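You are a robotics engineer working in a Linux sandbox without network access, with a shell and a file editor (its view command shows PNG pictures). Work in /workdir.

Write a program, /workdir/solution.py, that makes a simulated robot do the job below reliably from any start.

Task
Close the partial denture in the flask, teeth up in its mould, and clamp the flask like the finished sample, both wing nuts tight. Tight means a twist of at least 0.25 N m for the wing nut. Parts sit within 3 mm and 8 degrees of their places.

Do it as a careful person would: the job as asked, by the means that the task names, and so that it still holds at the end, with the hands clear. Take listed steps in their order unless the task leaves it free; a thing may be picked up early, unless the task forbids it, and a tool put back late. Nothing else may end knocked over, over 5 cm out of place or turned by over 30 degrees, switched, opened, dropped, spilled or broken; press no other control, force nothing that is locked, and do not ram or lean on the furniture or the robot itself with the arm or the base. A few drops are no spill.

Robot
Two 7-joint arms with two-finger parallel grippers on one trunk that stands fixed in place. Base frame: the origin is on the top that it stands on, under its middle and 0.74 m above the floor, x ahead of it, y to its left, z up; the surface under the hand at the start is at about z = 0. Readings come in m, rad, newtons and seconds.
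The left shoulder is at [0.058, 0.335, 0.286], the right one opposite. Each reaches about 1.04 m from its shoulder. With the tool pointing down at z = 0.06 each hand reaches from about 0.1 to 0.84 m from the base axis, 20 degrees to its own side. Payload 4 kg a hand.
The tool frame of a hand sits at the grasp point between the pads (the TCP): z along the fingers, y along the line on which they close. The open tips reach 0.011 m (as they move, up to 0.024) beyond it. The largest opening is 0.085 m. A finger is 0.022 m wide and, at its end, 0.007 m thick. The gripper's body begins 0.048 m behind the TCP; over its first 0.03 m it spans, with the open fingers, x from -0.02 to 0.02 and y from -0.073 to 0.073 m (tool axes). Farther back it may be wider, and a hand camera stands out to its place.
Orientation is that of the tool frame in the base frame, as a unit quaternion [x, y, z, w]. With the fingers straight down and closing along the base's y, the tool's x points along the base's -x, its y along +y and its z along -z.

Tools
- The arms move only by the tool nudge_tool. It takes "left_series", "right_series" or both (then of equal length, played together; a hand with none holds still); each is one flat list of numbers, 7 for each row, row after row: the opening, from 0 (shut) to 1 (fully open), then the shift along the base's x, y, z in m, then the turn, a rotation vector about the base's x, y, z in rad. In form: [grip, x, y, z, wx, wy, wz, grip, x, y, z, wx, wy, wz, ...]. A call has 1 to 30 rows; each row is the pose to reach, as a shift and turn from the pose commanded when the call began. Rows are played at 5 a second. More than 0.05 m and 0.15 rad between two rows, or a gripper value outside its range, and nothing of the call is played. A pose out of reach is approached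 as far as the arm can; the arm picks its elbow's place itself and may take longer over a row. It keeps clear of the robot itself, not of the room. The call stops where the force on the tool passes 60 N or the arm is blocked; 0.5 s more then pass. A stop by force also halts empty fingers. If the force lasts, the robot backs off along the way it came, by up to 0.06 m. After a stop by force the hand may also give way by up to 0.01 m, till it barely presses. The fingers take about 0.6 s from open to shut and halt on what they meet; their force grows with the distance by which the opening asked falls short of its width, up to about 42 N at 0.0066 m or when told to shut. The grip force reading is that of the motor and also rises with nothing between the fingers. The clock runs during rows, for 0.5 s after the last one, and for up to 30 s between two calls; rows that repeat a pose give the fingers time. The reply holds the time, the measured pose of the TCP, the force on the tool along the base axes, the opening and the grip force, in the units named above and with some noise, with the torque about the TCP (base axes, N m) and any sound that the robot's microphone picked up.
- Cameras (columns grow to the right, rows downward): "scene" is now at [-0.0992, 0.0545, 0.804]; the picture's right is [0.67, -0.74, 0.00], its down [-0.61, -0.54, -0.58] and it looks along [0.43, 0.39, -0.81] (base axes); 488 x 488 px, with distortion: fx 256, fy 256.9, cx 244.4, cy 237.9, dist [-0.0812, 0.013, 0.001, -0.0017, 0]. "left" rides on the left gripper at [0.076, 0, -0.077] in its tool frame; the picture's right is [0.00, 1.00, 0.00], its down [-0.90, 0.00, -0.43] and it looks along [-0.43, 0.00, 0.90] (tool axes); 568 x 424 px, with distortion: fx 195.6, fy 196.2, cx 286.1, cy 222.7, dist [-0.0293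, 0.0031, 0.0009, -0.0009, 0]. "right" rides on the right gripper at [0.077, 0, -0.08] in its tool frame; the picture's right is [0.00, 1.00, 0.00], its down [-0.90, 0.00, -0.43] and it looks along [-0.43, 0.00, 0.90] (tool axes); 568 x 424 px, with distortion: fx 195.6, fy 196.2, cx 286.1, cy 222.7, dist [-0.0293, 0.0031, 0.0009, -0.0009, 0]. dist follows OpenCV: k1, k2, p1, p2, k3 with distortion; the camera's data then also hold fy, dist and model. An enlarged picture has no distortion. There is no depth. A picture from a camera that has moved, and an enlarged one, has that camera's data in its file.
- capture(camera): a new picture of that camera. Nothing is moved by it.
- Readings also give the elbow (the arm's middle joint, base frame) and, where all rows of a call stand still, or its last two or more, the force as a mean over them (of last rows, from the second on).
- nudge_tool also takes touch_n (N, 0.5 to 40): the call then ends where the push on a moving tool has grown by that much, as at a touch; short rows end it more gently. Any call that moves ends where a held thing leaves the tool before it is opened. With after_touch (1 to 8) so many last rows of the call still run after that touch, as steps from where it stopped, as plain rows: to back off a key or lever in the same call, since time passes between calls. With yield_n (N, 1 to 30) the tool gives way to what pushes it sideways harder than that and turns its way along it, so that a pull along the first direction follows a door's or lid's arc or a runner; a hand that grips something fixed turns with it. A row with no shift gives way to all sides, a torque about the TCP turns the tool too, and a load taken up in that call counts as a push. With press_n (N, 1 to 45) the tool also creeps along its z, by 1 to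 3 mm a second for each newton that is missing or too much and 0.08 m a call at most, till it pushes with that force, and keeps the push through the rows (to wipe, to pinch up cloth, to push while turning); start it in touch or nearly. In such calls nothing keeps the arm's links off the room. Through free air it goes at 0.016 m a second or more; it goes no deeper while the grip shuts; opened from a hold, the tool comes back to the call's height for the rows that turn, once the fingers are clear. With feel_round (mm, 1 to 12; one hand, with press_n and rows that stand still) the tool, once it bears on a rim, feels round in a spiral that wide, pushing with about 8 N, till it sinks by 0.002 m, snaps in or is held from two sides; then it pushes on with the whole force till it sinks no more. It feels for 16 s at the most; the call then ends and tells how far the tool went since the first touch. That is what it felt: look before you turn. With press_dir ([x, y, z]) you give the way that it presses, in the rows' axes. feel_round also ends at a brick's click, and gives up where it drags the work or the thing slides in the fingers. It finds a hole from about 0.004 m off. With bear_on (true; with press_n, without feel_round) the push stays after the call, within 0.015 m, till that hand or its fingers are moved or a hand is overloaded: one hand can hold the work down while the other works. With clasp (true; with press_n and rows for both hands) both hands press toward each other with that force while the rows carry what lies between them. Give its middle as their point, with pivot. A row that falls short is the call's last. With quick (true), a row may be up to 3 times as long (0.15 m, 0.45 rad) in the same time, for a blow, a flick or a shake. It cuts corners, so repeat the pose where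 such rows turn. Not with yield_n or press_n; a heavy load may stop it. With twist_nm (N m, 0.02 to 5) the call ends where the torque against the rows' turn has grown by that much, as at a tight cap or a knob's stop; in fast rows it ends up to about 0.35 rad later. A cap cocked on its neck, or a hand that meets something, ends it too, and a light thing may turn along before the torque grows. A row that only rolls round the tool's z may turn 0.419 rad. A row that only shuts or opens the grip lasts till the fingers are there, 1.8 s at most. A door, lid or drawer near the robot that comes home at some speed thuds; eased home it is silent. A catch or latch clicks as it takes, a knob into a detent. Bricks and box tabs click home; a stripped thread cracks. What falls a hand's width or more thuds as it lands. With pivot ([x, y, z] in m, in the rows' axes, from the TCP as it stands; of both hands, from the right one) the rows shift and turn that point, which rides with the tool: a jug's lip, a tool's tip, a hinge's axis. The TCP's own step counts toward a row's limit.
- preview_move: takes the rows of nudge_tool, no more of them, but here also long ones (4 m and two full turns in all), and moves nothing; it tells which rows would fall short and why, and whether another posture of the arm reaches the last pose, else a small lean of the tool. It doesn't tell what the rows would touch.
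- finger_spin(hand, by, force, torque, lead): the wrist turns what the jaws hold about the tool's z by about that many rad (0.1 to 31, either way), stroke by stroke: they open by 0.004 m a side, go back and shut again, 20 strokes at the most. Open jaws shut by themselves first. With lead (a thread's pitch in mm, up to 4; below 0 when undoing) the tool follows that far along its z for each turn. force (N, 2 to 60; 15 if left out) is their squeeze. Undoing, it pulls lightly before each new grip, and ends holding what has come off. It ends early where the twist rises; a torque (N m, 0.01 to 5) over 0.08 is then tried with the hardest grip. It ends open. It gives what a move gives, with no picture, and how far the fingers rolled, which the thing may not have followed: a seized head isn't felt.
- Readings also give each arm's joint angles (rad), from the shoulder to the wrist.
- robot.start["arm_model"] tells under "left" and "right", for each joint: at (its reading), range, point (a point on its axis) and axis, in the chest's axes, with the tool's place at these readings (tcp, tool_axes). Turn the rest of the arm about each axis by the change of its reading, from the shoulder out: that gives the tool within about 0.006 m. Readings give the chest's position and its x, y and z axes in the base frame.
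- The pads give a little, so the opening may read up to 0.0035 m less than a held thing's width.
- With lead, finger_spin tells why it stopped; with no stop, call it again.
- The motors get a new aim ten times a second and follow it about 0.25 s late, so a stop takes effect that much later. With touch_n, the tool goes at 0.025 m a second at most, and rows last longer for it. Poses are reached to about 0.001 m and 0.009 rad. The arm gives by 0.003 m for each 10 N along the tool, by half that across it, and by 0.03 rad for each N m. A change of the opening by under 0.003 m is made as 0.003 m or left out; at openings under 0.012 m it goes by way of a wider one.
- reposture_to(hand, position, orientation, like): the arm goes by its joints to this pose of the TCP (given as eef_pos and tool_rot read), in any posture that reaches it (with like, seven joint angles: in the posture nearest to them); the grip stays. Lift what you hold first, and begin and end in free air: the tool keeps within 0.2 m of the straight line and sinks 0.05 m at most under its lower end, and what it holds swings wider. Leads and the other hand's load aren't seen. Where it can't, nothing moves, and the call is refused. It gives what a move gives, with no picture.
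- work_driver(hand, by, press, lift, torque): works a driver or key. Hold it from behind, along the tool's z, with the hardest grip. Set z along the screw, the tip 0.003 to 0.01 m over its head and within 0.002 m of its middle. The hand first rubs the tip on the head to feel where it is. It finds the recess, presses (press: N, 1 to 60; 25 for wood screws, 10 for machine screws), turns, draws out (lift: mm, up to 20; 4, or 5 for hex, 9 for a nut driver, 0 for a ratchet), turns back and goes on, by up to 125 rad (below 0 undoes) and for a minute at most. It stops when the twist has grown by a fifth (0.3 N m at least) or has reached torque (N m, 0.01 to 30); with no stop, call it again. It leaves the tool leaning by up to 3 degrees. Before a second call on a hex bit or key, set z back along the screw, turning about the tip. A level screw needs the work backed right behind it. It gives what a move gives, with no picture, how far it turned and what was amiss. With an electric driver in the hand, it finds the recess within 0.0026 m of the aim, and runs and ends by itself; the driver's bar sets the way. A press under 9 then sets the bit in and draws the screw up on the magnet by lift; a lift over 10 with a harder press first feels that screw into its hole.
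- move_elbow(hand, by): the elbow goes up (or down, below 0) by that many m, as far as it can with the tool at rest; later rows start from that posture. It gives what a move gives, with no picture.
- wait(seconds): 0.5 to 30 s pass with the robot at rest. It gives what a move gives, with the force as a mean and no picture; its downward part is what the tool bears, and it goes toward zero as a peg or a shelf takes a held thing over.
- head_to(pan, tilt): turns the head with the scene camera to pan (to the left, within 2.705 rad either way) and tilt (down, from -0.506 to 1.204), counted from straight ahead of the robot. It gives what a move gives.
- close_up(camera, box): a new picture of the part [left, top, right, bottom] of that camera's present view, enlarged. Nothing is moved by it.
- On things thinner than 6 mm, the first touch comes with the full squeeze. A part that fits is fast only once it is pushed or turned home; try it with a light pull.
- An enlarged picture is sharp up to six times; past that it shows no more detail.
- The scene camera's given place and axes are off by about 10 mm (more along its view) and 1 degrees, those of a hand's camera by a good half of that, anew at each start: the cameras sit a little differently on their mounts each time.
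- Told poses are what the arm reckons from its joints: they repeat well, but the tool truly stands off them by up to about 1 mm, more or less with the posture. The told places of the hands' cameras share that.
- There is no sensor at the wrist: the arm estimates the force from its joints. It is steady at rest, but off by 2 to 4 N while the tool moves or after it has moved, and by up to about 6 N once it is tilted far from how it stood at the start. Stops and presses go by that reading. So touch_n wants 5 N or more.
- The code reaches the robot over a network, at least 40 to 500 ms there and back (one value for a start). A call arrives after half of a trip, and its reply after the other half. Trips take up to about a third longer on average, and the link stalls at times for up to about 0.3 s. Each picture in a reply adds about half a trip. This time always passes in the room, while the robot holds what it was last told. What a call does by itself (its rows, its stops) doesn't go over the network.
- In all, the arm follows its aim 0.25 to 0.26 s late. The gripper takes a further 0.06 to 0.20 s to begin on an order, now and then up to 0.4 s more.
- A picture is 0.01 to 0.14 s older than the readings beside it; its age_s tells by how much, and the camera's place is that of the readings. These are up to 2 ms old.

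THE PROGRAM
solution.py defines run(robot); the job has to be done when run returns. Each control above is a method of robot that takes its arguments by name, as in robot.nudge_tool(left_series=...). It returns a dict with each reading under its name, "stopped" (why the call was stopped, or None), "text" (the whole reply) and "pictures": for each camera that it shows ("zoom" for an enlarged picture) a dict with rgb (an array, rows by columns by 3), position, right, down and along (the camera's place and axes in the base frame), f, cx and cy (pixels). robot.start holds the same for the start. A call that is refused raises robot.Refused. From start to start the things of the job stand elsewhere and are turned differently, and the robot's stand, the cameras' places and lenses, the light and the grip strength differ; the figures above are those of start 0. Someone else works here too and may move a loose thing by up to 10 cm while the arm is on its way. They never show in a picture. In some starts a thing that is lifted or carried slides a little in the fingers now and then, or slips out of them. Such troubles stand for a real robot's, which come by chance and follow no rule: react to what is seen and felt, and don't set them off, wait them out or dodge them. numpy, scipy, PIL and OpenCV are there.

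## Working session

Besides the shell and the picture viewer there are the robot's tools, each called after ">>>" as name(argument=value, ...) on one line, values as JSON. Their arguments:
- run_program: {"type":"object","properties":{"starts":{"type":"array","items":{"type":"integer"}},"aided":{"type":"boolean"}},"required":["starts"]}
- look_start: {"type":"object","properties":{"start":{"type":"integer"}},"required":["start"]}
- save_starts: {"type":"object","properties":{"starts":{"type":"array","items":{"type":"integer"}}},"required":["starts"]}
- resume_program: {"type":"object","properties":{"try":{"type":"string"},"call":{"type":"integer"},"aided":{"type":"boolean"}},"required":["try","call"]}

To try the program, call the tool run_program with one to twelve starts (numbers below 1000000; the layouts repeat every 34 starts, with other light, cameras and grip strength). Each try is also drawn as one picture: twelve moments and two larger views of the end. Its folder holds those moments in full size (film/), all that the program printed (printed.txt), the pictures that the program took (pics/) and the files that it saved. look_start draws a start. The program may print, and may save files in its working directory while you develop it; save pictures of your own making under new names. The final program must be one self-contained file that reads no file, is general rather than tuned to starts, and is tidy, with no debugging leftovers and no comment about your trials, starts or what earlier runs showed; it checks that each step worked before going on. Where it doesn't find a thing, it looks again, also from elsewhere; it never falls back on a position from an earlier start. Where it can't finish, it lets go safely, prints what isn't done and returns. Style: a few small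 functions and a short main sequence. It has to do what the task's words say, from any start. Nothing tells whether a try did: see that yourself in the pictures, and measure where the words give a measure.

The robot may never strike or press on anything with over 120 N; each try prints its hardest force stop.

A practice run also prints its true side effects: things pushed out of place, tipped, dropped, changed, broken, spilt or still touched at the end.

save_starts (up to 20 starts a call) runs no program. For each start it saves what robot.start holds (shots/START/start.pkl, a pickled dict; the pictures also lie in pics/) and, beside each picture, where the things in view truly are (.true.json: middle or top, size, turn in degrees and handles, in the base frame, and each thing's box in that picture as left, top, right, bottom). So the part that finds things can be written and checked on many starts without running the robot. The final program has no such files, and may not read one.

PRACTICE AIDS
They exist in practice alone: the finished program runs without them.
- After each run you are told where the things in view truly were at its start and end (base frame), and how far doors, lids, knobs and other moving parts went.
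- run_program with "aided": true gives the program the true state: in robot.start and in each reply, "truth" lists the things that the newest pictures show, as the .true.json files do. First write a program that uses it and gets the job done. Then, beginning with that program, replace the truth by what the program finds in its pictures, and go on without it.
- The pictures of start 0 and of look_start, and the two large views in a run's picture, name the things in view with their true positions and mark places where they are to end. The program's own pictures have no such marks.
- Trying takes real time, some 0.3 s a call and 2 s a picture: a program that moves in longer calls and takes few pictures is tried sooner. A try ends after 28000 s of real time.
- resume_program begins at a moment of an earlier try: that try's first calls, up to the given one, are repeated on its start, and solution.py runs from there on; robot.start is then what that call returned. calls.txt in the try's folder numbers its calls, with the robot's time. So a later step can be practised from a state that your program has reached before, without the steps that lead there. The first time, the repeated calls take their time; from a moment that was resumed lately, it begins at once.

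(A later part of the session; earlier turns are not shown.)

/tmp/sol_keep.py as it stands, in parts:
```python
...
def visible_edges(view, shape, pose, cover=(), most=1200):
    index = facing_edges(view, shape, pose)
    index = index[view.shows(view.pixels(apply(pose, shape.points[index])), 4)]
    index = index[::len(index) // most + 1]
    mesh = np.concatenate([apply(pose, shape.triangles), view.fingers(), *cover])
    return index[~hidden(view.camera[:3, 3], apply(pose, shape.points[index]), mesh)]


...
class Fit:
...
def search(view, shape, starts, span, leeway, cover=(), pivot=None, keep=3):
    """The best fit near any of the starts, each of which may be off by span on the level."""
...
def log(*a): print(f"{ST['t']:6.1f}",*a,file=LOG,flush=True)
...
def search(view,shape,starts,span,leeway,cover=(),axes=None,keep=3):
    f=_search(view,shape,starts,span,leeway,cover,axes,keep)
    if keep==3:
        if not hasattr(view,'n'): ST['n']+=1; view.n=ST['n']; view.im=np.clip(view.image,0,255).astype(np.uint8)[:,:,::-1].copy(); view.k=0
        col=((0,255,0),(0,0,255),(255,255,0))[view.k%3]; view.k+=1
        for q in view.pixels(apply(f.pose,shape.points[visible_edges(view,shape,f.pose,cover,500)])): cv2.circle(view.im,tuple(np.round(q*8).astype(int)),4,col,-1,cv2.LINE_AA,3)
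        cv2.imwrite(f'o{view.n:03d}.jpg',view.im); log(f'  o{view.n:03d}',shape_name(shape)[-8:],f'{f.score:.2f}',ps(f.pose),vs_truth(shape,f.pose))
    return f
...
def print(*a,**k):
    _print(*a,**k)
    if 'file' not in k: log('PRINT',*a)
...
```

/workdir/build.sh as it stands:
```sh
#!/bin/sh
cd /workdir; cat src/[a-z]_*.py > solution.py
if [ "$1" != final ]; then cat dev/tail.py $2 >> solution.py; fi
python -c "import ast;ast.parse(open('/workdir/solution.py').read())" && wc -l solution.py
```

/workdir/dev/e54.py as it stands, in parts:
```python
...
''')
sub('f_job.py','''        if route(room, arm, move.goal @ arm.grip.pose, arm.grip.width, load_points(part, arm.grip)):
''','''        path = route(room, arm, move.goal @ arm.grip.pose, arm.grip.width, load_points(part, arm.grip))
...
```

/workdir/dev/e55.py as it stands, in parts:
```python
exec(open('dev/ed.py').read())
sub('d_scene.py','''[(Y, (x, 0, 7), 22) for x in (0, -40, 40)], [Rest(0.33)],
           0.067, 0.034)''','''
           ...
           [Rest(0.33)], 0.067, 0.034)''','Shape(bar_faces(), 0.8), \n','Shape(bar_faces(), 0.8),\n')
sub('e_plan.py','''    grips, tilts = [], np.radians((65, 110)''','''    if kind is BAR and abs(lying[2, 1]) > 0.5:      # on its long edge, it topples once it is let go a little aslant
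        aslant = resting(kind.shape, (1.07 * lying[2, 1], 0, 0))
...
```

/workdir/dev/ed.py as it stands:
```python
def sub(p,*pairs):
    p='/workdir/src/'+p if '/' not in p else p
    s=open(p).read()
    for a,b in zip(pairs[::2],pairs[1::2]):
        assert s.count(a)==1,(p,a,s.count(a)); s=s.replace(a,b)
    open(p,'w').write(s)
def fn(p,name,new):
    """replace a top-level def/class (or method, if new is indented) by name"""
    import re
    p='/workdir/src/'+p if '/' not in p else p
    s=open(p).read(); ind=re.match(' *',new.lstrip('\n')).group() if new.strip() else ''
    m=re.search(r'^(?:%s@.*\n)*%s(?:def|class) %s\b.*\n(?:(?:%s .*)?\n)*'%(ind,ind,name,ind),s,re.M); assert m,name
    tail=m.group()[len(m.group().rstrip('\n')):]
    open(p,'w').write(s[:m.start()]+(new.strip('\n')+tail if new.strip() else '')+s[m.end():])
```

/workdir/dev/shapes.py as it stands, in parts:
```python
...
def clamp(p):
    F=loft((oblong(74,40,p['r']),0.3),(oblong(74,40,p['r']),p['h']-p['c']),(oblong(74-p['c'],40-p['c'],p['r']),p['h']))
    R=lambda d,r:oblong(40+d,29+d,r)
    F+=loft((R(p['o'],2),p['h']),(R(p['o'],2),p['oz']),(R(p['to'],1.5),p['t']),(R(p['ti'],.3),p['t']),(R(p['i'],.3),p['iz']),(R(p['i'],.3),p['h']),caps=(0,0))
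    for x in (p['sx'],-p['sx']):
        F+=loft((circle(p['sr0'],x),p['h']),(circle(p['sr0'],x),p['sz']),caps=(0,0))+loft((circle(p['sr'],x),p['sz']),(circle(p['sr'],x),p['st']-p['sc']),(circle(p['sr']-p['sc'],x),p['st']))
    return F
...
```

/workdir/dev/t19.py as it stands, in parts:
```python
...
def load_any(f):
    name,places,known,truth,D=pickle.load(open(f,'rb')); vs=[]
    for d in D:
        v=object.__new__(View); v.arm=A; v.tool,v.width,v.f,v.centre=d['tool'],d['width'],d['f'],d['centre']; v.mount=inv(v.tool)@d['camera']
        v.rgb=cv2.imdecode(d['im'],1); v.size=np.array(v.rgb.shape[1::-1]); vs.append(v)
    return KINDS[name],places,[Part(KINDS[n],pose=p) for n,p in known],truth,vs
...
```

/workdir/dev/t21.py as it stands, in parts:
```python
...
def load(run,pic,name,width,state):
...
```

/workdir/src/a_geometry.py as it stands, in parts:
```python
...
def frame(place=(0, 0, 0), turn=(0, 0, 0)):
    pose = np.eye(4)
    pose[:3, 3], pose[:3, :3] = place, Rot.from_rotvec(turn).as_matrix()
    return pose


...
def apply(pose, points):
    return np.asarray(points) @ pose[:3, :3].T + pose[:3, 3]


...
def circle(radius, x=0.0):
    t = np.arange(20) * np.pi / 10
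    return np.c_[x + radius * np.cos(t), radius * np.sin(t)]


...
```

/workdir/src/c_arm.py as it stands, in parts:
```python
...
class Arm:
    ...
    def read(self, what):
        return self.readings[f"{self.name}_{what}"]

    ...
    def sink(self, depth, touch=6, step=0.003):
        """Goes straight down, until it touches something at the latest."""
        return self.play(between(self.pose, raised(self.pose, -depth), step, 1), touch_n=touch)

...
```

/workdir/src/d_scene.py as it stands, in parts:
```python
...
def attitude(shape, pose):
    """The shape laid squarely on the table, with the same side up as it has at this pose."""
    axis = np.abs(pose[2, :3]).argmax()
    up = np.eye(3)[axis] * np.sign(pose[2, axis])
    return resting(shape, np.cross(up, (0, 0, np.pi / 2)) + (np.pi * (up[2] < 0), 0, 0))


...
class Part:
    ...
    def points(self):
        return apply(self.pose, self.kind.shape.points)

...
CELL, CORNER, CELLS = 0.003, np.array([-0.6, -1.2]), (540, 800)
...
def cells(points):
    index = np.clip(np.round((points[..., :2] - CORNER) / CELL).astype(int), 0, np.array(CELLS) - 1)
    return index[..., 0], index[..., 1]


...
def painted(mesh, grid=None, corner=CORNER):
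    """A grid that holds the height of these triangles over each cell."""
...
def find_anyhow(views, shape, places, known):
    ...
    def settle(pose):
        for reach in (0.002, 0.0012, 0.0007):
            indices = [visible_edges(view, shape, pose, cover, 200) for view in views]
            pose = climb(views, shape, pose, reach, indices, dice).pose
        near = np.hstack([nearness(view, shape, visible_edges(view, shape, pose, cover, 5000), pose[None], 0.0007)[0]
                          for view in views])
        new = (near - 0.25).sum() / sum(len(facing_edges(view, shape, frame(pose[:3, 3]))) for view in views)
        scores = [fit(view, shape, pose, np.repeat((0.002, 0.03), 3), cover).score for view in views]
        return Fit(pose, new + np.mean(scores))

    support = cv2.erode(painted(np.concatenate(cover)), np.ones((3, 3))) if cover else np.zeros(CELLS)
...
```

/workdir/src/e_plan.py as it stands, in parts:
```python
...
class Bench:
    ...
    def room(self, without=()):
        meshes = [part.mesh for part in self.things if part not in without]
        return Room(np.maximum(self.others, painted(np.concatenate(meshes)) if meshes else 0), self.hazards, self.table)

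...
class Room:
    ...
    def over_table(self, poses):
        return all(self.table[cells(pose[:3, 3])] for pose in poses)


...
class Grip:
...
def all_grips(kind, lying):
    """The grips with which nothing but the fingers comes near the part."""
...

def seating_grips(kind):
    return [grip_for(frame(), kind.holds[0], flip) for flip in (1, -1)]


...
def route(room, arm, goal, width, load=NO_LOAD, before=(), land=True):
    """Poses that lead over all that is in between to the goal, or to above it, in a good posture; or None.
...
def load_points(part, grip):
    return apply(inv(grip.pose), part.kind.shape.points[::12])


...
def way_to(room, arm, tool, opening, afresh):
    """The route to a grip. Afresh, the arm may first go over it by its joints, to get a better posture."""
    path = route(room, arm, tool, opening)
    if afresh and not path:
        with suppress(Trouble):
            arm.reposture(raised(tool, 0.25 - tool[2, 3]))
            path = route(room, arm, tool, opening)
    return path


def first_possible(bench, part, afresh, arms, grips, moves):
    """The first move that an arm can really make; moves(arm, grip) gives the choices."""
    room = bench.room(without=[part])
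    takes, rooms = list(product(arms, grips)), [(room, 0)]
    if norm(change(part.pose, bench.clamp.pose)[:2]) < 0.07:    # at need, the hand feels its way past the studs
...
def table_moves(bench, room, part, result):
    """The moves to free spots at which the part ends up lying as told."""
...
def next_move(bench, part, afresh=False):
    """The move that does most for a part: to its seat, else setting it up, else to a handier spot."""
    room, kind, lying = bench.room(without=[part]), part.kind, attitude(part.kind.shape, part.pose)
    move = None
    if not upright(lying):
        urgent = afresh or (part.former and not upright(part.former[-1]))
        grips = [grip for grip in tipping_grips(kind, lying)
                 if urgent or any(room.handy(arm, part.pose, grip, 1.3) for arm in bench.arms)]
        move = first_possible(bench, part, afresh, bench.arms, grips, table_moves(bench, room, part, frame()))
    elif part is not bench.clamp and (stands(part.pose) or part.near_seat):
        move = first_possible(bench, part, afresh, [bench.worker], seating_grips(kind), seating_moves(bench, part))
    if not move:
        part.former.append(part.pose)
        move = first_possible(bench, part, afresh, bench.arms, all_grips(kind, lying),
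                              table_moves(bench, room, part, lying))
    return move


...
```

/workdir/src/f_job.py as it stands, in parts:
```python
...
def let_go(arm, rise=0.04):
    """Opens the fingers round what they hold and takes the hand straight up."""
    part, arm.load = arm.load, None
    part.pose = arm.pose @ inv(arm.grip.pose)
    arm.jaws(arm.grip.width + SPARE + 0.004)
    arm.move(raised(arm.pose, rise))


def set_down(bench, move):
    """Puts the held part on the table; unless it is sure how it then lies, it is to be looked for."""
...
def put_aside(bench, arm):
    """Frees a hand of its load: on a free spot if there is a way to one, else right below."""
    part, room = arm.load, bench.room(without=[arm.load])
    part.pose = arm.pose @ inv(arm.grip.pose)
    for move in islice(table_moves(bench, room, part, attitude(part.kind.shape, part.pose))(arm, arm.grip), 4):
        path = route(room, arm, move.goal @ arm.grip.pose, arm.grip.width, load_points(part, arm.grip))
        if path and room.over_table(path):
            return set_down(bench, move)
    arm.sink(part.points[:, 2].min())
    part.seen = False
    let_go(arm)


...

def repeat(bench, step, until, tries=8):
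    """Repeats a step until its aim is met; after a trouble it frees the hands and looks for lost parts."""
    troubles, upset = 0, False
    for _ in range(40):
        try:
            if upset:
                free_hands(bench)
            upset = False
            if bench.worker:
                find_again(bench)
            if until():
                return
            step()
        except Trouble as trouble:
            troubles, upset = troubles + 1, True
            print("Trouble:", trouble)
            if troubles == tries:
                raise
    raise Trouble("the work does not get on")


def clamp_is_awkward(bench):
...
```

```bash
cd /workdir && cat dev/tail.py | head -90; cat dev/t33.py; ls runs/047_start140 | head -80; grep -v "^ *[0-9.]* o[0-9]" runs/047_start140/log.txt | tail -42 | cut -c1-220
```

```text
# ======== development log
import pickle,time,traceback,gzip,os
np.set_printoptions(precision=1,suppress=True,linewidth=200)
LOG=open('log.txt','w'); ST=dict(t=0,truth=[],n=0,calls=0,prev=0,t0=time.time())
def log(*a): print(f"{ST['t']:6.1f}",*a,file=LOG,flush=True)
def ps(T):
    e=Rot.from_matrix(T[:3,:3]).as_euler('ZYX',degrees=True); return f"[{T[0,3]*1e3:.1f} {T[1,3]*1e3:.1f} {T[2,3]*1e3:.1f} | {e[0]:.1f} {e[1]:.1f} {e[2]:.1f}]"
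class Spy:
    def __init__(s,r): s.r=r; s.start=r.start; s.Refused=r.Refused
    def __getattr__(s,n):
        def f(**k):
            try: r=getattr(s.r,n)(**k)
            except s.r.Refused as e: log('REFUSED',n,e); raise
            ST['t']=r.get('t',ST['t']); ST['calls']+=1
            if r.get('truth'): ST['truth']=r['truth']
            if 'left the tool' in r['text']: log('LOST')
            txt=[x for x in r['text'].split('\n') if x and not x.startswith(('t:','left_','right_','chest','head','left joints','right joints'))]
            if n=='preview_move':
                ST['prev']+=1
                if 'every row is in reach' not in r['text']: log('    preview:',r['text'][:260].replace('\n',' '))
            elif n!='close_up' and txt and 'as much as was asked' not in str(txt): log('    reply',n,str(txt)[:300])
            return r
        return f
NAMES={}
def shape_name(sh):
    for k in (LOWER,DENTURE,RING,LID,BAR,NUT,SAMPLE):
        if k.shape is sh: return k.name
    return 'mould' if sh is LOWER.telltale else 'clamp'
def vs_truth(sh,T):
    n=shape_name(sh); P=apply(T,(sh.points.min(0)+sh.points.max(0))/2); c=[t for t in ST['truth'] if n in t['name']]
    if not c: return ''
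    t=min(c,key=lambda t:norm(P-t['centre'])); return f"err {(P-t['centre'])*1e3} yaw {(np.degrees(np.arctan2(T[1,0],T[0,0]))-t['yaw']+90)%360-90:.0f} tilt {t['tilt']}"
_search=search
def search(view,shape,starts,span,leeway,cover=(),axes=None,keep=3):
    f=_search(view,shape,starts,span,leeway,cover,axes,keep)
    if keep==3:
        if not hasattr(view,'n'): ST['n']+=1; view.n=ST['n']; view.im=np.clip(view.image,0,255).astype(np.uint8)[:,:,::-1].copy(); view.k=0
        col=((0,255,0),(0,0,255),(255,255,0))[view.k%3]; view.k+=1
        for q in view.pixels(apply(f.pose,shape.points[visible_edges(view,shape,f.pose,cover,500)])): cv2.circle(view.im,tuple(np.round(q*8).astype(int)),4,col,-1,cv2.LINE_AA,3)
        cv2.imwrite(f'o{view.n:03d}.jpg',view.im); log(f'  o{view.n:03d}',shape_name(shape)[-8:],f'{f.score:.2f}',ps(f.pose),vs_truth(shape,f.pose))
    return f
def wrapfn(name,after=None,before=None):
    g=globals(); f=g[name]
    def w(*a,**k):
        if before: before(*a,**k)
        r=f(*a,**k)
        if after: after(r,*a,**k)
        return r
    g[name]=w
def a_move(m,b,p):
    q=m.arm.polar(p.pose@m.grip.pose); e=m.arm.polar(m.goal@m.grip.pose)
    log('MOVE',p.kind.name,m.arm.name,'seat' if m.result is None else 'relay' if np.allclose(m.goal,m.result) else 'setup',f'w{m.grip.width*1e3:.0f} r{q[0]:.2f} tw{np.degrees(q[3]):.0f} lean{np.degrees(q[4]):.0f} -> r{e[0]:.2f} tw{np.degrees(e[3]):.0f}',ps(m.goal),f"(real {time.time()-ST['t0']:.0f}s, previews {ST['prev']})")
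wrapfn('plan',a_move)
def a_ident(r,views,H,missing,known):
    log('IDENT',len(views),'views')
    for p in missing: log('   ',p.kind.name,*((ps(p.pose),vs_truth(p.kind.shape,p.pose)) if p.seen else ['MISSING']))
    ST['id']=ST.get('id',0)+1; cv2.imwrite(f"carve{ST['id']}.png",cv2.applyColorMap((np.sqrt(H/.2)*255).astype(np.uint8),cv2.COLORMAP_TURBO)[::-1,::-1])
    pickle.dump([dict(im=cv2.imencode('.jpg',v.rgb,[1,97])[1],arm=v.arm.name,camera=v.camera,tool=v.tool,f=v.f,centre=v.centre,width=v.width) for v in views],open(f"views{ST['id']}.pkl",'wb'))
wrapfn('identify',a_ident)
wrapfn('find_mount',lambda r,a,v:log('MOUNT',a.name,round(r,2),a.mount_error*1e3))
wrapfn('choose_worker',lambda r,b:(log('WORKER',b.worker.name),pickle.dump((b.others,b.table),open('map.pkl','wb'))))
wrapfn('right_way_round',lambda r,v,p,c:p.kind.telltale and log('     lead',p.kind.name[-7:],round(p.lead,2),vs_truth(p.kind.shape,p.pose)))
wrapfn('travel',lambda r,b,a,g:log('  at',a.name,ps(a.pose),np.degrees(a.read('joint angles')).round(),'elbow',round(a.read('elbow')[2],2)))
wrapfn('turn_nut',lambda r,a,n,x,**k:log(f'  turn {np.degrees(x):.0f} slack {np.degrees(n.slack):.0f} T {r} F',a.read('wrist_force'),'w',a.width,'tw',round(np.degrees(a.twist))))
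wrapfn('locate_held',lambda r,b,v,a:log('     held',ps(inv(a.first_grip.pose)),'->',ps(inv(a.grip.pose)),vs_truth(a.load.kind.shape,a.load.pose)))
wrapfn('pick',lambda r,b,p,m:log('  picked w',m.arm.grip.width))
def a_any(r,views,shape,places,known):
    ST['any']=n=ST.get('any',0)+1; ims=[]
    log(f'ANY{n}',shape_name(shape),len(views),len(places),f'{r.score:.2f}',ps(r.pose),vs_truth(shape,r.pose),f"(real {time.time()-ST['t0']:.0f}s)")
    pickle.dump((shape_name(shape),places,[(k.kind.name,k.pose) for k in known],ST['truth'],[dict(im=cv2.imencode('.jpg',v.rgb,[1,97])[1],arm=v.arm.name,camera=v.camera,tool=v.tool,f=v.f,centre=v.centre,width=v.width) for v in views]),open(f'any{n}.pkl','wb'))
    for v in views:
        im=v.rgb[:,:,::-1].copy(); ims.append(im)
        for q in v.pixels(apply(r.pose,shape.points[visible_edges(v,shape,r.pose,[k.mesh for k in known],400)])): cv2.circle(im,tuple(np.round(q*8).astype(int)),4,(0,255,0),-1,cv2.LINE_AA,3)
    cv2.imwrite(f'any{n}.jpg',np.hstack([cv2.resize(i,(568,424)) for i in ims]))
wrapfn('find_anyhow',a_any)
_sink=Arm.sink
def sink(s,d,*a,**k):
    z=s.pose[2,3]; r=_sink(s,d,*a,**k); log(f'  sank {(z-s.pose[2,3])*1e3:.1f} of {d*1e3:.1f}',r,s.read('wrist_force')); return r
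Arm.sink=sink
_print=print
def print(*a,**k):
    _print(*a,**k)
    if 'file' not in k: log('PRINT',*a)
def registry(spy):
    reg={'robot':spy}
    for k in (LOWER,DENTURE,RING,LID,BAR,NUT,SAMPLE,stack(0)):
        reg[k.name]=k
    return reg
import sys,os
os.chdir('/tmp'); exec(open('/workdir/solution.py').read())
class R:
    class Refused(Exception): pass
    start={}
    def preview_move(s,**k): return {'text':'every row is in reach'}
spy=Spy(R()); b=load_state(spy,'/workdir/runs/'+sys.argv[1],int(sys.argv[2]))
part=next(p for p in b.parts if not p.seated and p is not b.clamp)
room,kind=b.room(without=[part]),part.kind; lying=attitude(kind.shape,part.pose)
print(kind.name,ps(part.pose),ps(lying),b.worker.name)
def show(gs):
    for arm,g in product(b.arms,gs):
        tool=part.pose@g.pose; q=arm.polar(tool); c=room.cost(arm,tool,g.width); P=apply(tool,hand_points(g.opening)); d=P[:,2]-room.narrow[cells(P)]
        if .245<q[0]<.68: print(' ',arm.name,f'w{g.width*1e3:.0f} r{q[0]:.2f} tw{np.degrees(q[3]):.0f} lean{np.degrees(q[4]):.0f} cost {c:.2f}+{g.cost:.2f} clear {d.min()*1e3:.1f} at',P[d.argmin()]*1e3,np.degrees(arm.posture(tool)[4:]))
print('tipping'); show(tipping_grips(kind,lying)); print('all'); show([g for g in all_grips(kind,lying) if abs(leaning(lying@g.pose))<.4])
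print('spots',len(list(islice(spots(b,room,part,lying),1500))),len(list(islice(spots(b,room,part,frame()),1500))))
any1.jpg
any1.pkl
any10.jpg
any10.pkl
any11.jpg
any11.pkl
any2.jpg
any2.pkl
any3.jpg
any3.pkl
any4.jpg
any4.pkl
any5.jpg
any5.pkl
any6.jpg
any6.pkl
any7.jpg
any7.pkl
any8.jpg
any8.pkl
any9.jpg
any9.pkl
calls.txt
carve1.png
carve2.png
film
film.png
log.txt
map.pkl
o001.jpg
o002.jpg
o003.jpg
o004.jpg
o005.jpg
o006.jpg
o007.jpg
o008.jpg
o009.jpg
o010.jpg
o011.jpg
o012.jpg
o013.jpg
o014.jpg
o015.jpg
o016.jpg
o017.jpg
o018.jpg
o019.jpg
o020.jpg
o021.jpg
o022.jpg
o023.jpg
o024.jpg
o025.jpg
o026.jpg
o027.jpg
o028.jpg
pics
printed.txt
solution.py
start.pkl
state118.pkl
state156.pkl
state202.pkl
state235.pkl
state261.pkl
state281.pkl
state313.pkl
state373.pkl
state390.pkl
state418.pkl
state449.pkl
state466.pkl
state489.pkl
state518.pkl
state539.pkl
state549.pkl
state83.pkl
views1.pkl
views2.pkl
1020.8   o024 ask ring 0.26 [357.3 779.1 -0.0 | 55.5 -0.0 0.0] err [ -2.7   0.1 -11. ] yaw -2 tilt 10
1020.8 PRINT Trouble: the flask ring is not where it was
1034.4     reply move_elbow ['left hand out of reach, approached as far as the arm can: row 1']
1034.4   at left [322.8 778.3 209.5 | -171.7 0.2 -180.0] [ -55.   33.    8.   80.   -5.   68. -125.] elbow 0.64
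1041.1   at left [354.5 823.0 210.2 | 100.2 -0.2 180.0] [-65.  41. -12.  65.   8.  74. -46.] elbow 0.6
1046.3   at left [400.9 792.2 209.8 | 12.4 -0.0 -179.7] [-68.  44. -30.  65.  21.  76.  27.] elbow 0.59
1053.6     reply move_elbow ['left hand out of reach, approached as far as the arm can: row 1']
1053.6   at left [372.5 745.0 210.6 | -75.5 0.3 179.6] [-68.  36. -26.  78.  17.  70. 116.] elbow 0.63
1053.6 ANY10 flask ring 4 1230 1.12 [358.9 777.1 10.3 | -121.1 -9.5 1.8] err [-0.4 -0.  -0.9] yaw 181 tilt 10 (real 1647s)
1053.6 STATE 489
1053.6 MOVE flask ring left relay w56 r0.59 tw2 lean-9 -> r0.54 tw-5 [443.3 717.5 0.0 | -140.0 0.0 0.0] (real 1666s, previews 133)
1091.9   at left [359.5 782.3 90.4 | 59.3 9.4 178.6] [-53.  50.   8.  71.  -8.  69.   4.] elbow 0.56
1091.9   o025 ask ring 0.69 [358.9 776.8 11.1 | -121.5 -9.5 1.8] err [-0.4 -0.4 -0.1] yaw 181 tilt 10
1103.1   picked w 0.056
1108.6 PRINT Trouble: the left hand was held up on its way
1115.2 PRINT Trouble: the left hand was held up on its way
1121.9 PRINT Trouble: the left hand was held up on its way
1126.2   at left [439.7 718.0 41.6 | 39.6 0.3 -179.9] [-43.  48.   5.  85.  -5.  47.  10.] elbow 0.57
1127.6   sank 0.3 of 13.5 True [-1.8, 0.6, -0.7]
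1130.5 STATE 518
1130.5 MOVE flask ring left seat w56 r0.54 tw-5 lean-0 -> r0.35 tw61 [364.4 499.1 34.0 | -90.2 0.0 0.0] (real 1729s, previews 143)
1133.9   at left [442.9 717.6 81.2 | 40.2 0.1 -179.9] [-42.  45.   6.  83.  -5.  52.   9.] elbow 0.58
1133.9   o026 ask ring 0.27 [430.2 707.7 -0.1 | -137.3 0.1 -0.0] err [ -8.8 -11.3 -12.1] yaw 180 tilt 8
1133.9 PRINT Trouble: the flask ring is not where it was
1145.0   at left [445.4 677.9 210.6 | -86.6 -0.1 179.9] [-57.  36. -27.  78.  16.  70. 116.] elbow 0.63
1151.6   at left [483.5 718.5 210.3 | 1.1 -0.1 179.8] [-45.  41.  -4.  65.   3.  74.  40.] elbow 0.61
1156.9   at left [443.8 757.0 210.2 | 89.5 0.1 -179.8] [-39.  41.  17.  66. -12.  75. -34.] elbow 0.6
1162.3   at left [403.7 719.4 209.6 | 177.3 0.0 -179.9] [ -27.   36.   38.   80.  -23.   71. -110.] elbow 0.62
1162.3 ANY11 flask ring 4 908 1.13 [437.3 718.1 12.4 | -137.3 -8.1 -0.8] err [-0.3  0.2  0.3] yaw 180 tilt 8 (real 1777s)
1162.3 STATE 539
1162.3 MOVE flask ring left relay w56 r0.50 tw-3 lean7 -> r0.48 tw-44 [489.7 665.2 0.0 | 180.0 0.0 0.0] (real 1794s, previews 150)
1197.6   at left [438.2 718.1 92.5 | 42.2 -6.9 -179.2] [-45.  40.   1.  92.  -1.  41.   4.] elbow 0.61
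1197.6   o027 ask ring 0.67 [437.3 718.2 12.6 | -137.4 -8.0 -0.7] err [-0.4  0.2  0.4] yaw 180 tilt 8
1202.5 PRINT Trouble: the left hand was held up on its way
1205.6 STATE 549
1205.6 MOVE flask ring left relay w56 r0.59 tw-3 lean-8 -> r0.54 tw-38 [489.7 665.2 0.0 | 180.0 0.0 0.0] (real 1808s, previews 153)
1210.3   at left [440.7 719.7 93.2 | 42.6 8.0 -179.3] [-44.  49.   2.  72.  -1.  67.   3.] elbow 0.56
1210.3   o028 ask ring 0.72 [437.3 718.3 12.6 | -137.2 -8.0 -0.7] err [-0.4  0.4  0.5] yaw 180 tilt 8
1221.7   picked w 0.056
1227.8 PRINT Trouble: the left hand was held up on its way
1227.8 PRINT Stopped, as the left hand was held up on its way. Not done: the flask ring is not in its place; the flask lid is not in its place; the pressure bar is not in its place; the wing nut is not in its place; the 
1235.4 END real 1844 calls 567 previews 157
```

View /workdir/runs/047_start140/any11.jpg

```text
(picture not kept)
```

```bash
cd /workdir && sed -n '/^ 958.5 MOVE/,/^1020.8 PRINT/p' runs/047_start140/log.txt | cut -c1-200; sed -n '500,530p' runs/047_start140/calls.txt | cut -c1-260
```

```text
 958.5 MOVE flask ring left relay w56 r0.44 tw15 lean-13 -> r0.48 tw4 [362.0 783.7 0.0 | 60.0 0.0 0.0] (real 1559s, previews 122)
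 997.7   at left [350.1 602.3 92.3 | 66.6 13.0 164.3] [-46.  36.  16. 107. -33.  55.  15.] elbow 0.63
 997.7   o023 ask ring 0.79 [357.9 566.9 22.9 | 61.7 27.3 -17.2] err [0.3 0.3 0.1] yaw -0 tilt 32
1009.2   picked w 0.056
1012.7   at left [369.3 796.8 43.4 | 59.8 -14.1 180.0] [-45.  44.  18.  99. -26.  27.  18.] elbow 0.58
1014.2   sank 3.7 of 13.5 True [-0.1, -0.5, -2.5]
1017.2 STATE 466
1017.2 MOVE flask ring left seat w56 r0.54 tw4 lean-0 -> r0.35 tw61 [364.4 499.1 34.0 | 89.8 0.0 0.0] (real 1584s, previews 126)
1020.8   at left [362.2 784.4 80.4 | 59.8 -0.2 -180.0] [-44.  46.  23.  84. -20.  54.  12.] elbow 0.58
1020.8   o024 ask ring 0.26 [357.3 779.1 -0.0 | 55.5 -0.0 0.0] err [ -2.7   0.1 -11. ] yaw -2 tilt 10
1020.8 PRINT Trouble: the flask ring is not where it was
500 1101.4 s nudge_tool
501 1103.1 s nudge_tool
502 1103.6 s preview_move
503 1106.4 s nudge_tool
504 1108.6 s nudge_tool
505 1109.9 s preview_move
506 1110.3 s preview_move
507 1112.8 s nudge_tool
508 1115.2 s nudge_tool
509 1116.5 s preview_move
510 1117.0 s preview_move
511 1119.5 s nudge_tool
512 1121.9 s nudge_tool
513 1123.3 s preview_move
514 1123.7 s preview_move
515 1126.2 s nudge_tool
516 1127.6 s nudge_tool
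517 1129.0 s nudge_tool
518 1130.5 s nudge_tool
519 1131.0 s preview_move
520 1131.4 s preview_move
521 1131.8 s preview_move
522 1133.9 s nudge_tool
523 1134.2 s close_up
524 1136.0 s nudge_tool
525 1138.2 s nudge_tool
526 1138.6 s preview_move
527 1143.5 s nudge_tool
528 1145.0 s nudge_tool
529 1146.5 s nudge_tool
530 1146.9 s close_up
```

View /workdir/runs/047_start161/any7.jpg

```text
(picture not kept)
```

```bash
cd /workdir && sed -n '/^ 237.0 ANY2/,/^ 375.4 PRINT/p' runs/047_start157/log.txt | cut -c1-200 | awk '{k=$2" "$3" "$4" "$5" "$6" "$7; if(k!=p) print; p=k}' | head -40; grep STATE runs/047_start157/log.txt | head; grep STATE runs/047_start161/log.txt; ./build.sh dev; python dev/t33.py 047_start161 $(grep -A1 "ANY2" runs/047_start161/log.txt | grep STATE | awk '{print $3}')
```

```text
 237.0 ANY2 denture 4 1152 1.00 [553.3 478.0 0.9 | -162.9 1.2 1.1] err [0.1 0.1 0.6] yaw 0 tilt 0 (real 475s)
 237.0 STATE 122
 349.4   at left [265.5 612.9 330.0 | 144.1 0.1 -179.9] [-20.   6.  38.  97.  -4.  78. -85.] elbow 0.7
 349.4 MOVE denture left seat w10 r0.51 tw0 lean-0 -> r0.42 tw-107 [442.2 506.2 30.3 | 98.5 0.0 0.0] (real 591s, previews 181)
 358.1   at left [547.8 476.0 86.9 | 17.2 -0.2 180.0] [-14.  41.   5.  91.  -4.  48.   3.] elbow 0.61
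 358.1   o006 denture 0.77 [553.1 477.5 -0.0 | -162.9 -0.0 0.0] err [ 0.1 -0.5 -0.3] yaw 0 tilt 0
 358.1      lead denture 0.47 err [ 0.1 -0.5 -0.3] yaw 0 tilt 0
 367.6   o007 denture 0.71 [553.1 477.6 -0.0 | -162.6 0.0 -0.1] err [ 0.1 -0.4 -0.3] yaw 0 tilt 0
 370.0   picked w 0.0092
 372.8 DROP denture 7 26 [545.1 480.7 225.2 | -170.0 0.2 -0.2]
 375.4     reply nudge_tool ['heard: thud, thud']
 375.4 PRINT Trouble: the denture was dropped for a test
  59.9 STATE 52
 144.6 STATE 84
 184.9 STATE 90
 237.0 STATE 122
  64.3 STATE 76
 144.4 STATE 110
 207.8 STATE 135
 248.5 STATE 167
 308.5 STATE 183
 364.9 STATE 198
 421.2 STATE 213
 480.1 STATE 229
 551.4 STATE 261
 609.3 STATE 277
2010 solution.py
denture [276.7 554.6 41.8 | -132.0 -4.4 -99.1] [0.0 0.0 7.4 | 0.0 0.0 -90.0] left
tipping
  left w36 r0.38 tw-62 lean-29 cost inf+1.21 clear -31.6 at [343.4 561.5  62. ] [33.6 45.9 34.3]
  left w36 r0.43 tw131 lean54 cost inf+0.88 clear -47.9 at [346.6 556.9  45.7] [  39.3   66.9 -161.3]
  left w36 r0.46 tw135 lean69 cost inf+0.66 clear -57.4 at [346.1 556.4  36.2] [  40.5   79.6 -165.7]
  left w36 r0.42 tw-51 lean-49 cost inf+0.84 clear -44.3 at [346.5 557.4  49.3] [38.7 62.7 20.8]
  left w36 r0.40 tw124 lean39 cost inf+1.91 clear -37.5 at [345.4 559.1  56.1] [  37.    54.3 -153.7]
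all
  left w36 r0.34 tw-78 lean-9 cost inf+0.00 clear -6.3 at [339.1 566.8  87.3] [15.4 31.6 64.6]
  left w36 r0.38 tw-62 lean-29 cost inf+0.00 clear -31.6 at [343.4 561.5  62. ] [33.6 45.9 34.3]
  left w36 r0.34 tw-92 lean6 cost inf+0.00 clear -8.1 at [310.8 566.6  35.9] [-11.8  29.3 102.3]
  left w36 r0.34 tw102 lean9 cost inf+0.00 clear -6.3 at [339.1 566.8  87.3] [  15.4   31.6 -115.4]
  left w36 r0.34 tw83 lean-11 cost inf+0.00 clear -7.3 at [311.2 566.2  36.7] [-20.4  30.9 -65.6]
  left w36 r0.37 tw115 lean24 cost inf+0.00 clear -28.9 at [342.1 562.9  64.7] [  30.9   41.8 -140.3]
  left w15 r0.34 tw11 lean-4 cost inf+0.40 clear -3.6 at [259.1 556.8  40.4] [ 15.5  31.5 -25.3]
  left w15 r0.45 tw8 lean-24 cost inf+0.40 clear -17.4 at [338.5 545.4  76.2] [  5.7  58.3 -14.1]
  left w15 r0.26 tw15 lean11 cost inf+0.40 clear 0.2 at [286.  535.2  34.2] [ 63.1  12.7 -75.6]
  left w15 r0.34 tw-169 lean4 cost inf+0.40 clear -3.6 at [259.1 556.8  40.4] [ 15.5  31.5 154.7]
  left w15 r0.42 tw-171 lean19 cost inf+0.40 clear -1.6 at [296.7 535.2  32.4] [  7.1  51.9 164.4]
spots 642 1337
```

```bash
cd /workdir && cat src/b_vision.py | sed -n 1,75p; grep -l "any" dev/t*.py | head; ls runs/*/any*.pkl | wc -l; sed -n 90,140p dev/tail.py
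```

```text
# ---------------------------------------------------------------- fitting shapes to pictures

class View:
    """An enlarged picture of a hand camera, with the pose and the opening of its hand."""

    def __init__(self, arm, picture):
        self.arm, self.tool, self.width = arm, arm.pose, arm.width
        self.f, self.centre = picture["f"], np.array([picture["cx"], picture["cy"]])
        self.rgb, self.size = picture["rgb"], np.array(picture["rgb"].shape[1::-1])

    @property
    @lru_cache(maxsize=6)
    def image(self):
        return cv2.GaussianBlur(self.rgb.astype(np.float32), (0, 0), 0.8)

    @property
    def camera(self):
        return self.tool @ changed(self.arm.mount, self.arm.mount_error)

    def pixels(self, points):
        seen = apply(inv(self.camera), points)
        return self.centre + self.f * seen[..., :2] / np.maximum(seen[..., 2:], 1e-3)

    def shows(self, pixels, border=0):
        return ((pixels >= border) & (pixels <= self.size - 1 - border)).all(-1)

    def fingers(self):
        return apply(self.tool, finger_triangles(self.width))


def sample(image, pixels):
    return cv2.remap(image, pixels.astype(np.float32), None, cv2.INTER_LINEAR, borderMode=cv2.BORDER_REPLICATE)


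def hidden(eye, points, mesh):
    """Which of the points the triangles hide from the eye."""
    a, b, c = (mesh - eye).transpose(1, 0, 2)
    normal = np.cross(b - a, c - a)
    offset = (normal * a).sum(1)
    a, b, c, normal, offset = (v[offset < 0] for v in (a, b, c, normal, offset))
    rays = unit(points - eye)
    i, j = np.nonzero((rays @ np.cross(a, b).T <= 0) & (rays @ np.cross(b, c).T <= 0) & (rays @ np.cross(c, a).T <= 0))
    result = np.zeros(len(points), bool)
    result[i[offset[j] / (rays[i] * normal[j]).sum(1) < norm(points[i] - eye, axis=1) - 0.0012]] = True
    return result


def facing_edges(view, shape, pose):
    """Indices of the shape's edge points that show as edges in the view unless something hides them."""
    sight = unit(apply(inv(pose), view.camera[:3, 3]) - shape.points)
    left, right, along = (np.einsum("ij,ij->i", sight, v) for v in (shape.left, shape.right, shape.tangents))
    return np.nonzero((((left > 0) != (right > 0)) | (shape.sharp & (left > 0))) & (np.abs(along) < 0.95))[0]


def visible_edges(view, shape, pose, cover=(), most=1200):
    index = facing_edges(view, shape, pose)
    index = index[view.shows(view.pixels(apply(pose, shape.points[index])), 4)]
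    index = index[::len(index) // most + 1]
    mesh = np.concatenate([apply(pose, shape.triangles), view.fingers(), *cover])
    return index[~hidden(view.camera[:3, 3], apply(pose, shape.points[index]), mesh)]


def edge_normals(view, points, tangents):
    pixels = view.pixels(points)
    return pixels, unit(view.pixels(points + 1e-4 * tangents) - pixels)[:, ::-1] * (1, -1)


def match_edges(view, points, tangents, reach):
    """Looks across each edge point for an edge in the picture: its normal, pixel and weight."""
    pixels, normals = edge_normals(view, points, tangents)
    spread = max(0.9, reach * view.f / np.median(norm(points - view.camera[:3, 3], axis=1)))
    step = max(0.5, spread / 8)
    offsets = np.arange(-int(2.5 * spread / step) - 2, int(2.5 * spread / step) + 3) * step
dev/t17.py
dev/t19.py
dev/t3.py
dev/tail.py
157
    return reg
CLS={c.__name__:c for c in (Bench,Arm,Part,Grip)}
def freeze(o,ids,memo):
    if id(o) in ids: return ('@reg',ids[id(o)])
    if type(o) in CLS.values():
        if id(o) not in memo:
            memo[id(o)]=None; memo[id(o)]=(type(o).__name__,{k:freeze(v,ids,memo) for k,v in vars(o).items() if k not in('readings','lens')})
        return ('@obj',id(o))
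    if isinstance(o,list): return [freeze(v,ids,memo) for v in o]
    return o
def save_state(b,*a):
    spy=b.arms[0].robot; memo={}; root=freeze(b,{id(v):k for k,v in registry(spy).items()},memo)
    if not os.path.exists('start.pkl'): pickle.dump(dict(spy.start),open('start.pkl','wb'))
    rd=[{k:v for k,v in x.readings.items() if k not in('pictures','truth')} for x in b.arms]
    with gzip.open(f"state{ST['calls']}.pkl",'wb',1) as f: pickle.dump((root,memo,rd,ST['n']),f)
    log('STATE',ST['calls'])
def load_state(spy,folder,call):
    root,memo,rd,ST['n']=pickle.load(gzip.open(f'{folder}/state{call}.pkl')); reg=registry(spy); objs={k:object.__new__(CLS[v[0]]) for k,v in memo.items()}
    def thaw(o):
        if isinstance(o,tuple) and o and isinstance(o[0],str) and o[0][0]=='@': return reg[o[1]] if o[0]=='@reg' else objs[o[1]]
        return [thaw(v) for v in o] if isinstance(o,list) else o
    for k,v in memo.items(): vars(objs[k]).update({n:thaw(x) for n,x in v[1].items()})
    b=thaw(root); spy.start=pickle.load(open(f'{folder}/start.pkl','rb')); ST['calls']=call
    for x,r in zip(b.arms,rd):
        y=Arm(spy,x.name); x.lens,x.size,x.mount=y.lens,y.size,y.mount; x.note(r)
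    return b
for n in ('bring_on','run_down','tighten'): wrapfn(n,before=save_state)
_run=run
def run(robot):
    spy=Spy(robot)
    if robot.start.get('t',1)>0:
        folder,call=open('/workdir/dev/resume.txt').read().split(); b=load_state(spy,'/workdir/runs/'+folder,int(call))
        globals()['Bench']=lambda r:b
    try: _run(spy)
    except Exception: log(traceback.format_exc()); raise
    finally: log('END real',round(time.time()-ST['t0']),'calls',ST['calls'],'previews',ST['prev'])
```

```bash
cd /workdir && cat dev/t19.py | head -40
```

```text
# offline close search on saved views, true and with the true place masked: t19.py runs/.../anyN.pkl ...
exec(open('/workdir/dev/t9.py').read().split('def load')[0])
KINDS={k.name:k for k in (LOWER,DENTURE,RING,LID,BAR,NUT,SAMPLE,stack(0))}
def load_any(f):
    name,places,known,truth,D=pickle.load(open(f,'rb')); vs=[]
    for d in D:
        v=object.__new__(View); v.arm=A; v.tool,v.width,v.f,v.centre=d['tool'],d['width'],d['f'],d['centre']; v.mount=inv(v.tool)@d['camera']
        v.rgb=cv2.imdecode(d['im'],1); v.size=np.array(v.rgb.shape[1::-1]); vs.append(v)
    return KINDS[name],places,[Part(KINDS[n],pose=p) for n,p in known],truth,vs
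if __name__=='__main__':
  for f in sys.argv[1:]:
    kind,places,known,truth,vs=load_any(f); sh=kind.shape; c=[t for t in truth if kind.name in t['name']]; out=f[5:]+' '+kind.name[-7:]
    tr=min(c,key=lambda t:norm(places.mean(0)-t['centre'][:2])) if c else dict(centre=(9,9,9),tilt=-1)
    for P in (places,places[norm(places-tr['centre'][:2],axis=1)>.07]):
        if not len(P): continue
        r=find_anyhow(vs,sh,P,known); cover=[k.mesh for k in known]
        fs=[fit(v,sh,r.pose,(.002,)*3+(.03,)*3,cover).score for v in vs]
        out+=f" | {r.score:.2f} fit {np.mean(fs):.2f} min {min(fs):.2f} d {norm(apply(r.pose,(sh.points.min(0)+sh.points.max(0))/2)-tr['centre'])*1e3:.0f}"
    print(out,flush=True)
```

```bash
cd /workdir && cat > dev/t35.py <<'E'
# parts of the score of logged close searches
exec(open('/workdir/dev/t19.py').read().split("if __name__")[0])
import glob,re
rows=[]
for lg in sorted(glob.glob('/workdir/runs/0[34]*/log.txt')):
  for line in open(lg):
    m=re.search(r'ANY(\d+) .*? (\d\.\d\d) \[(\S+) (\S+) (\S+) \| (\S+) (\S+) (\S+)\]',line)
    if not m: continue
    f=lg.replace('log.txt',f'any{m[1]}.pkl')
    try: kind,places,known,truth,vs=load_any(f)
    except Exception as e: continue
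    if float(m[2])<0.5: continue
    sh=kind.shape; v=[float(x) for x in m.groups()[2:]]
    pose=frame(np.array(v[:3])/1e3,Rot.from_euler('ZYX',v[3:],degrees=True).as_rotvec())
    c=[t for t in truth if kind.name in t['name']]
    P=apply(pose,(sh.points.min(0)+sh.points.max(0))/2)
    d=min([norm(P-t['centre']) for t in c] or [9])*1e3
    cover=[k.mesh for k in known]
    vis=sum(len(visible_edges(w,sh,pose,cover,5000)) for w in vs)/sum(len(visible_edges(w,sh,pose,(),5000))+1e-9 for w in vs)
    support=cv2.erode(painted(np.concatenate(cover)),np.ones((3,3))) if cover else np.zeros(CELLS)
    Q=apply(pose,sh.points); bur=(support[cells(Q)]>Q[:,2]+.003).mean()
    if d>5 or vis<.8 or bur>.05 or float(m[2])<.7: print(f[14:],kind.name[-7:],m[2],f'vis {vis:.2f} buried {bur:.2f} d {d:.0f}',flush=True)
E
python dev/t35.py 2>&1 | tail -50
python - <<'E'
import pickle,cv2,numpy as np
o,t=pickle.load(open('/workdir/runs/047_start157/map.pkl','rb'))
im=cv2.applyColorMap((np.sqrt(o/.2)*255).astype(np.uint8),cv2.COLORMAP_TURBO); im[t]=(im[t]*.6+100).astype(np.uint8)
for p in ((.553,.478),(.442,.506)): cv2.circle(im,(int((p[1]+1.2)/.003),int((p[0]+.6)/.003)),3,(255,255,255),-1)
a=im[::-1,::-1]; b=cv2.imread('/workdir/runs/047_start157/carve1.png')
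cv2.imwrite('/tmp/m.png',np.hstack([a[60:400,50:500],b[60:400,50:500]]))
E
```

```text
Traceback (most recent call last):
  File "/workdir/dev/t35.py", line 19, in <module>
    vis=sum(len(visible_edges(w,sh,pose,cover,5000)) for w in vs)/sum(len(visible_edges(w,sh,pose,(),5000))+1e-9 for w in vs)
        ~~~^^^^^^^^^^^^^^^^^^^^^^^^^^^^^^^^^^^^^^^^^^^^^^^^^^^^^^
  File "/workdir/dev/t35.py", line 19, in <genexpr>
    vis=sum(len(visible_edges(w,sh,pose,cover,5000)) for w in vs)/sum(len(visible_edges(w,sh,pose,(),5000))+1e-9 for w in vs)
                ~~~~~~~~~~~~~^^^^^^^^^^^^^^^^^^^^^^
  File "<string>", line 319, in visible_edges
  File "<string>", line 313, in facing_edges
  File "<string>", line 281, in camera
AttributeError: type object 'A' has no attribute 'mount'
```

View /tmp/m.png

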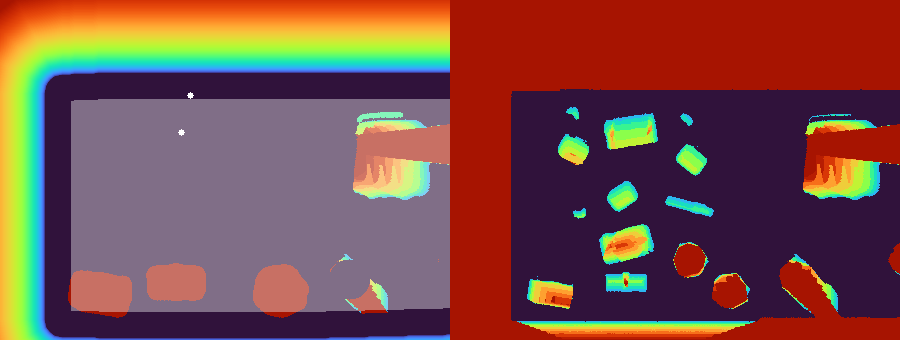

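```bash
cd /workdir && sed -i 's/^rows=\[\]/View.camera=property(lambda v:v.tool@v.mount)/' dev/t35.py && python dev/t35.py 2>&1 | tail -50
```

```text
034_start33/any2.pkl denture 0.69 vis 1.00 buried 0.00 d 3
034_start43/any3.pkl ure bar 1.19 vis 1.00 buried 0.17 d 3
035_start33/any1.pkl sk ring 0.99 vis 0.97 buried 0.05 d 2
035_start43/any1.pkl sk ring 1.13 vis 1.00 buried 0.15 d 4
038_start43/any1.pkl ing nut 0.56 vis 1.00 buried 0.00 d 4
040_start18/any1.pkl sk half 1.14 vis 1.00 buried 0.08 d 3
040_start18/any3.pkl ing nut 0.83 vis 1.00 buried 0.10 d 4
040_start20/any1.pkl sk half 1.16 vis 1.00 buried 0.06 d 3
040_start31/any1.pkl ask lid 0.92 vis 1.00 buried 0.07 d 4
040_start31/any4.pkl ing nut 0.78 vis 1.00 buried 0.17 d 4
040_start31/any5.pkl ing nut 0.77 vis 1.00 buried 0.20 d 5
047_start140/any1.pkl sk half 0.93 vis 0.99 buried 0.07 d 1
047_start140/any2.pkl sk half 1.00 vis 1.00 buried 0.00 d 42
047_start161/any7.pkl denture 0.69 vis 0.40 buried 0.93 d 192
047_start161/any8.pkl denture 0.65 vis 0.49 buried 0.86 d 192
047_start168/any4.pkl ing nut 0.89 vis 1.00 buried 0.00 d 66
```

```bash
cd /workdir && cp -r src src_bak11 && python - <<'E'
exec(open('dev/ed.py').read())
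sub('d_scene.py',
'''        return Fit(pose, new + np.mean(scores))
''','''        points = apply(pose, shape.points)
        buried = (support[cells(points)] > points[:, 2] + 0.003).mean()
        return Fit(pose, new + np.mean(scores) - max(0, buried - 0.3))
''')
sub('e_plan.py',
'''        return all(self.table[cells(pose[:3, 3])] for pose in poses)
''','''        """Whether a way keeps off the table's edges, once it has left its start."""
        places = np.array([pose[:2, 3] for pose in poses])
        return (self.table[cells(places)] | (norm(places - places[0], axis=1) < 0.03)).all()
''',
'''def seating_grips(kind):''','''def shallower(grip):
    return Grip(grip.pose @ frame((0, 0, -0.004)), grip.width, grip.cost + 2)


def seating_grips(kind):''',
'''        move = first_possible(bench, part, afresh, bench.arms, all_grips(kind, lying),
                              table_moves(bench, room, part, lying))
''','''        grips = [*all_grips(kind, lying), *map(shallower, all_grips(kind, lying))]
        move = first_possible(bench, part, afresh, bench.arms, grips, table_moves(bench, room, part, lying))
''')
sub('f_job.py',
'''    for move in islice(table_moves(bench, room, part, attitude(part.kind.shape, part.pose))(arm, arm.grip), 4):
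        path = route(room, arm, move.goal @ arm.grip.pose, arm.grip.width, load_points(part, arm.grip))
        if path and room.over_table(path):
            return set_down(bench, move)
    arm.sink(part.points[:, 2].min())
    part.seen = False
    let_go(arm)
''','''    with suppress(Trouble):
        for move in islice(table_moves(bench, room, part, attitude(part.kind.shape, part.pose))(arm, arm.grip), 4):
            path = route(room, arm, move.goal @ arm.grip.pose, arm.grip.width, load_points(part, arm.grip))
            if path and room.over_table(path):
                return set_down(bench, move)
    if arm.load:
        arm.sink(apply(arm.pose @ inv(arm.grip.pose), part.kind.shape.points)[:, 2].min())
        part.seen = False
        let_go(arm)
''',
'''            if troubles == tries:
                raise
''','''            if troubles == tries:
                raise
            if troubles % 3 == 0:       # the clamp itself may have shifted
                bench.clamp.seen = False
''',
'def repeat(bench, step, until, tries=8):','def repeat(bench, step, until, tries=10):')
E
grep -n "def upright\|def stands" -A3 src/a_geometry.py; ./build.sh dev; python dev/t34.py 046_start108 142 bar 2>&1 | tail -20
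```

```text
81:def upright(pose):
82-    return pose[2, 2] > 0.8
83-
84-
85:def stands(pose):
86-    return pose[2, 2] > 0.9995 and pose[2, 3] < 0.003
87-
88-
2022 solution.py
ure bar side+ spots  60 grips 36: w10(-0>-0 0.4) w10(-20>-20 0.4) w10(-40>-40 0.4) w10(15>15 0.4) w10(30>30 0.4) w10(45>45 0.4)
ure bar end+  spots  60 grips 12: w22(-20>50 0.7) w22(45>-25 0.4) w22(60>-10 0.2) w22(-0>70 1.3) w22(45>-25 0.6) w22(60>-10 0.4)
ure bar head  spots  60 grips 46: w22(-40>75 1.1) w22(-40>75 1.1) w22(-40>75 1.2) w22(-40>75 1.2) w22(-20>50 3.5) w22(-20>50 3.5)
```

```bash
cd /workdir && ./build.sh dev dev/x_drop.py
```

```text
2043 solution.py
```

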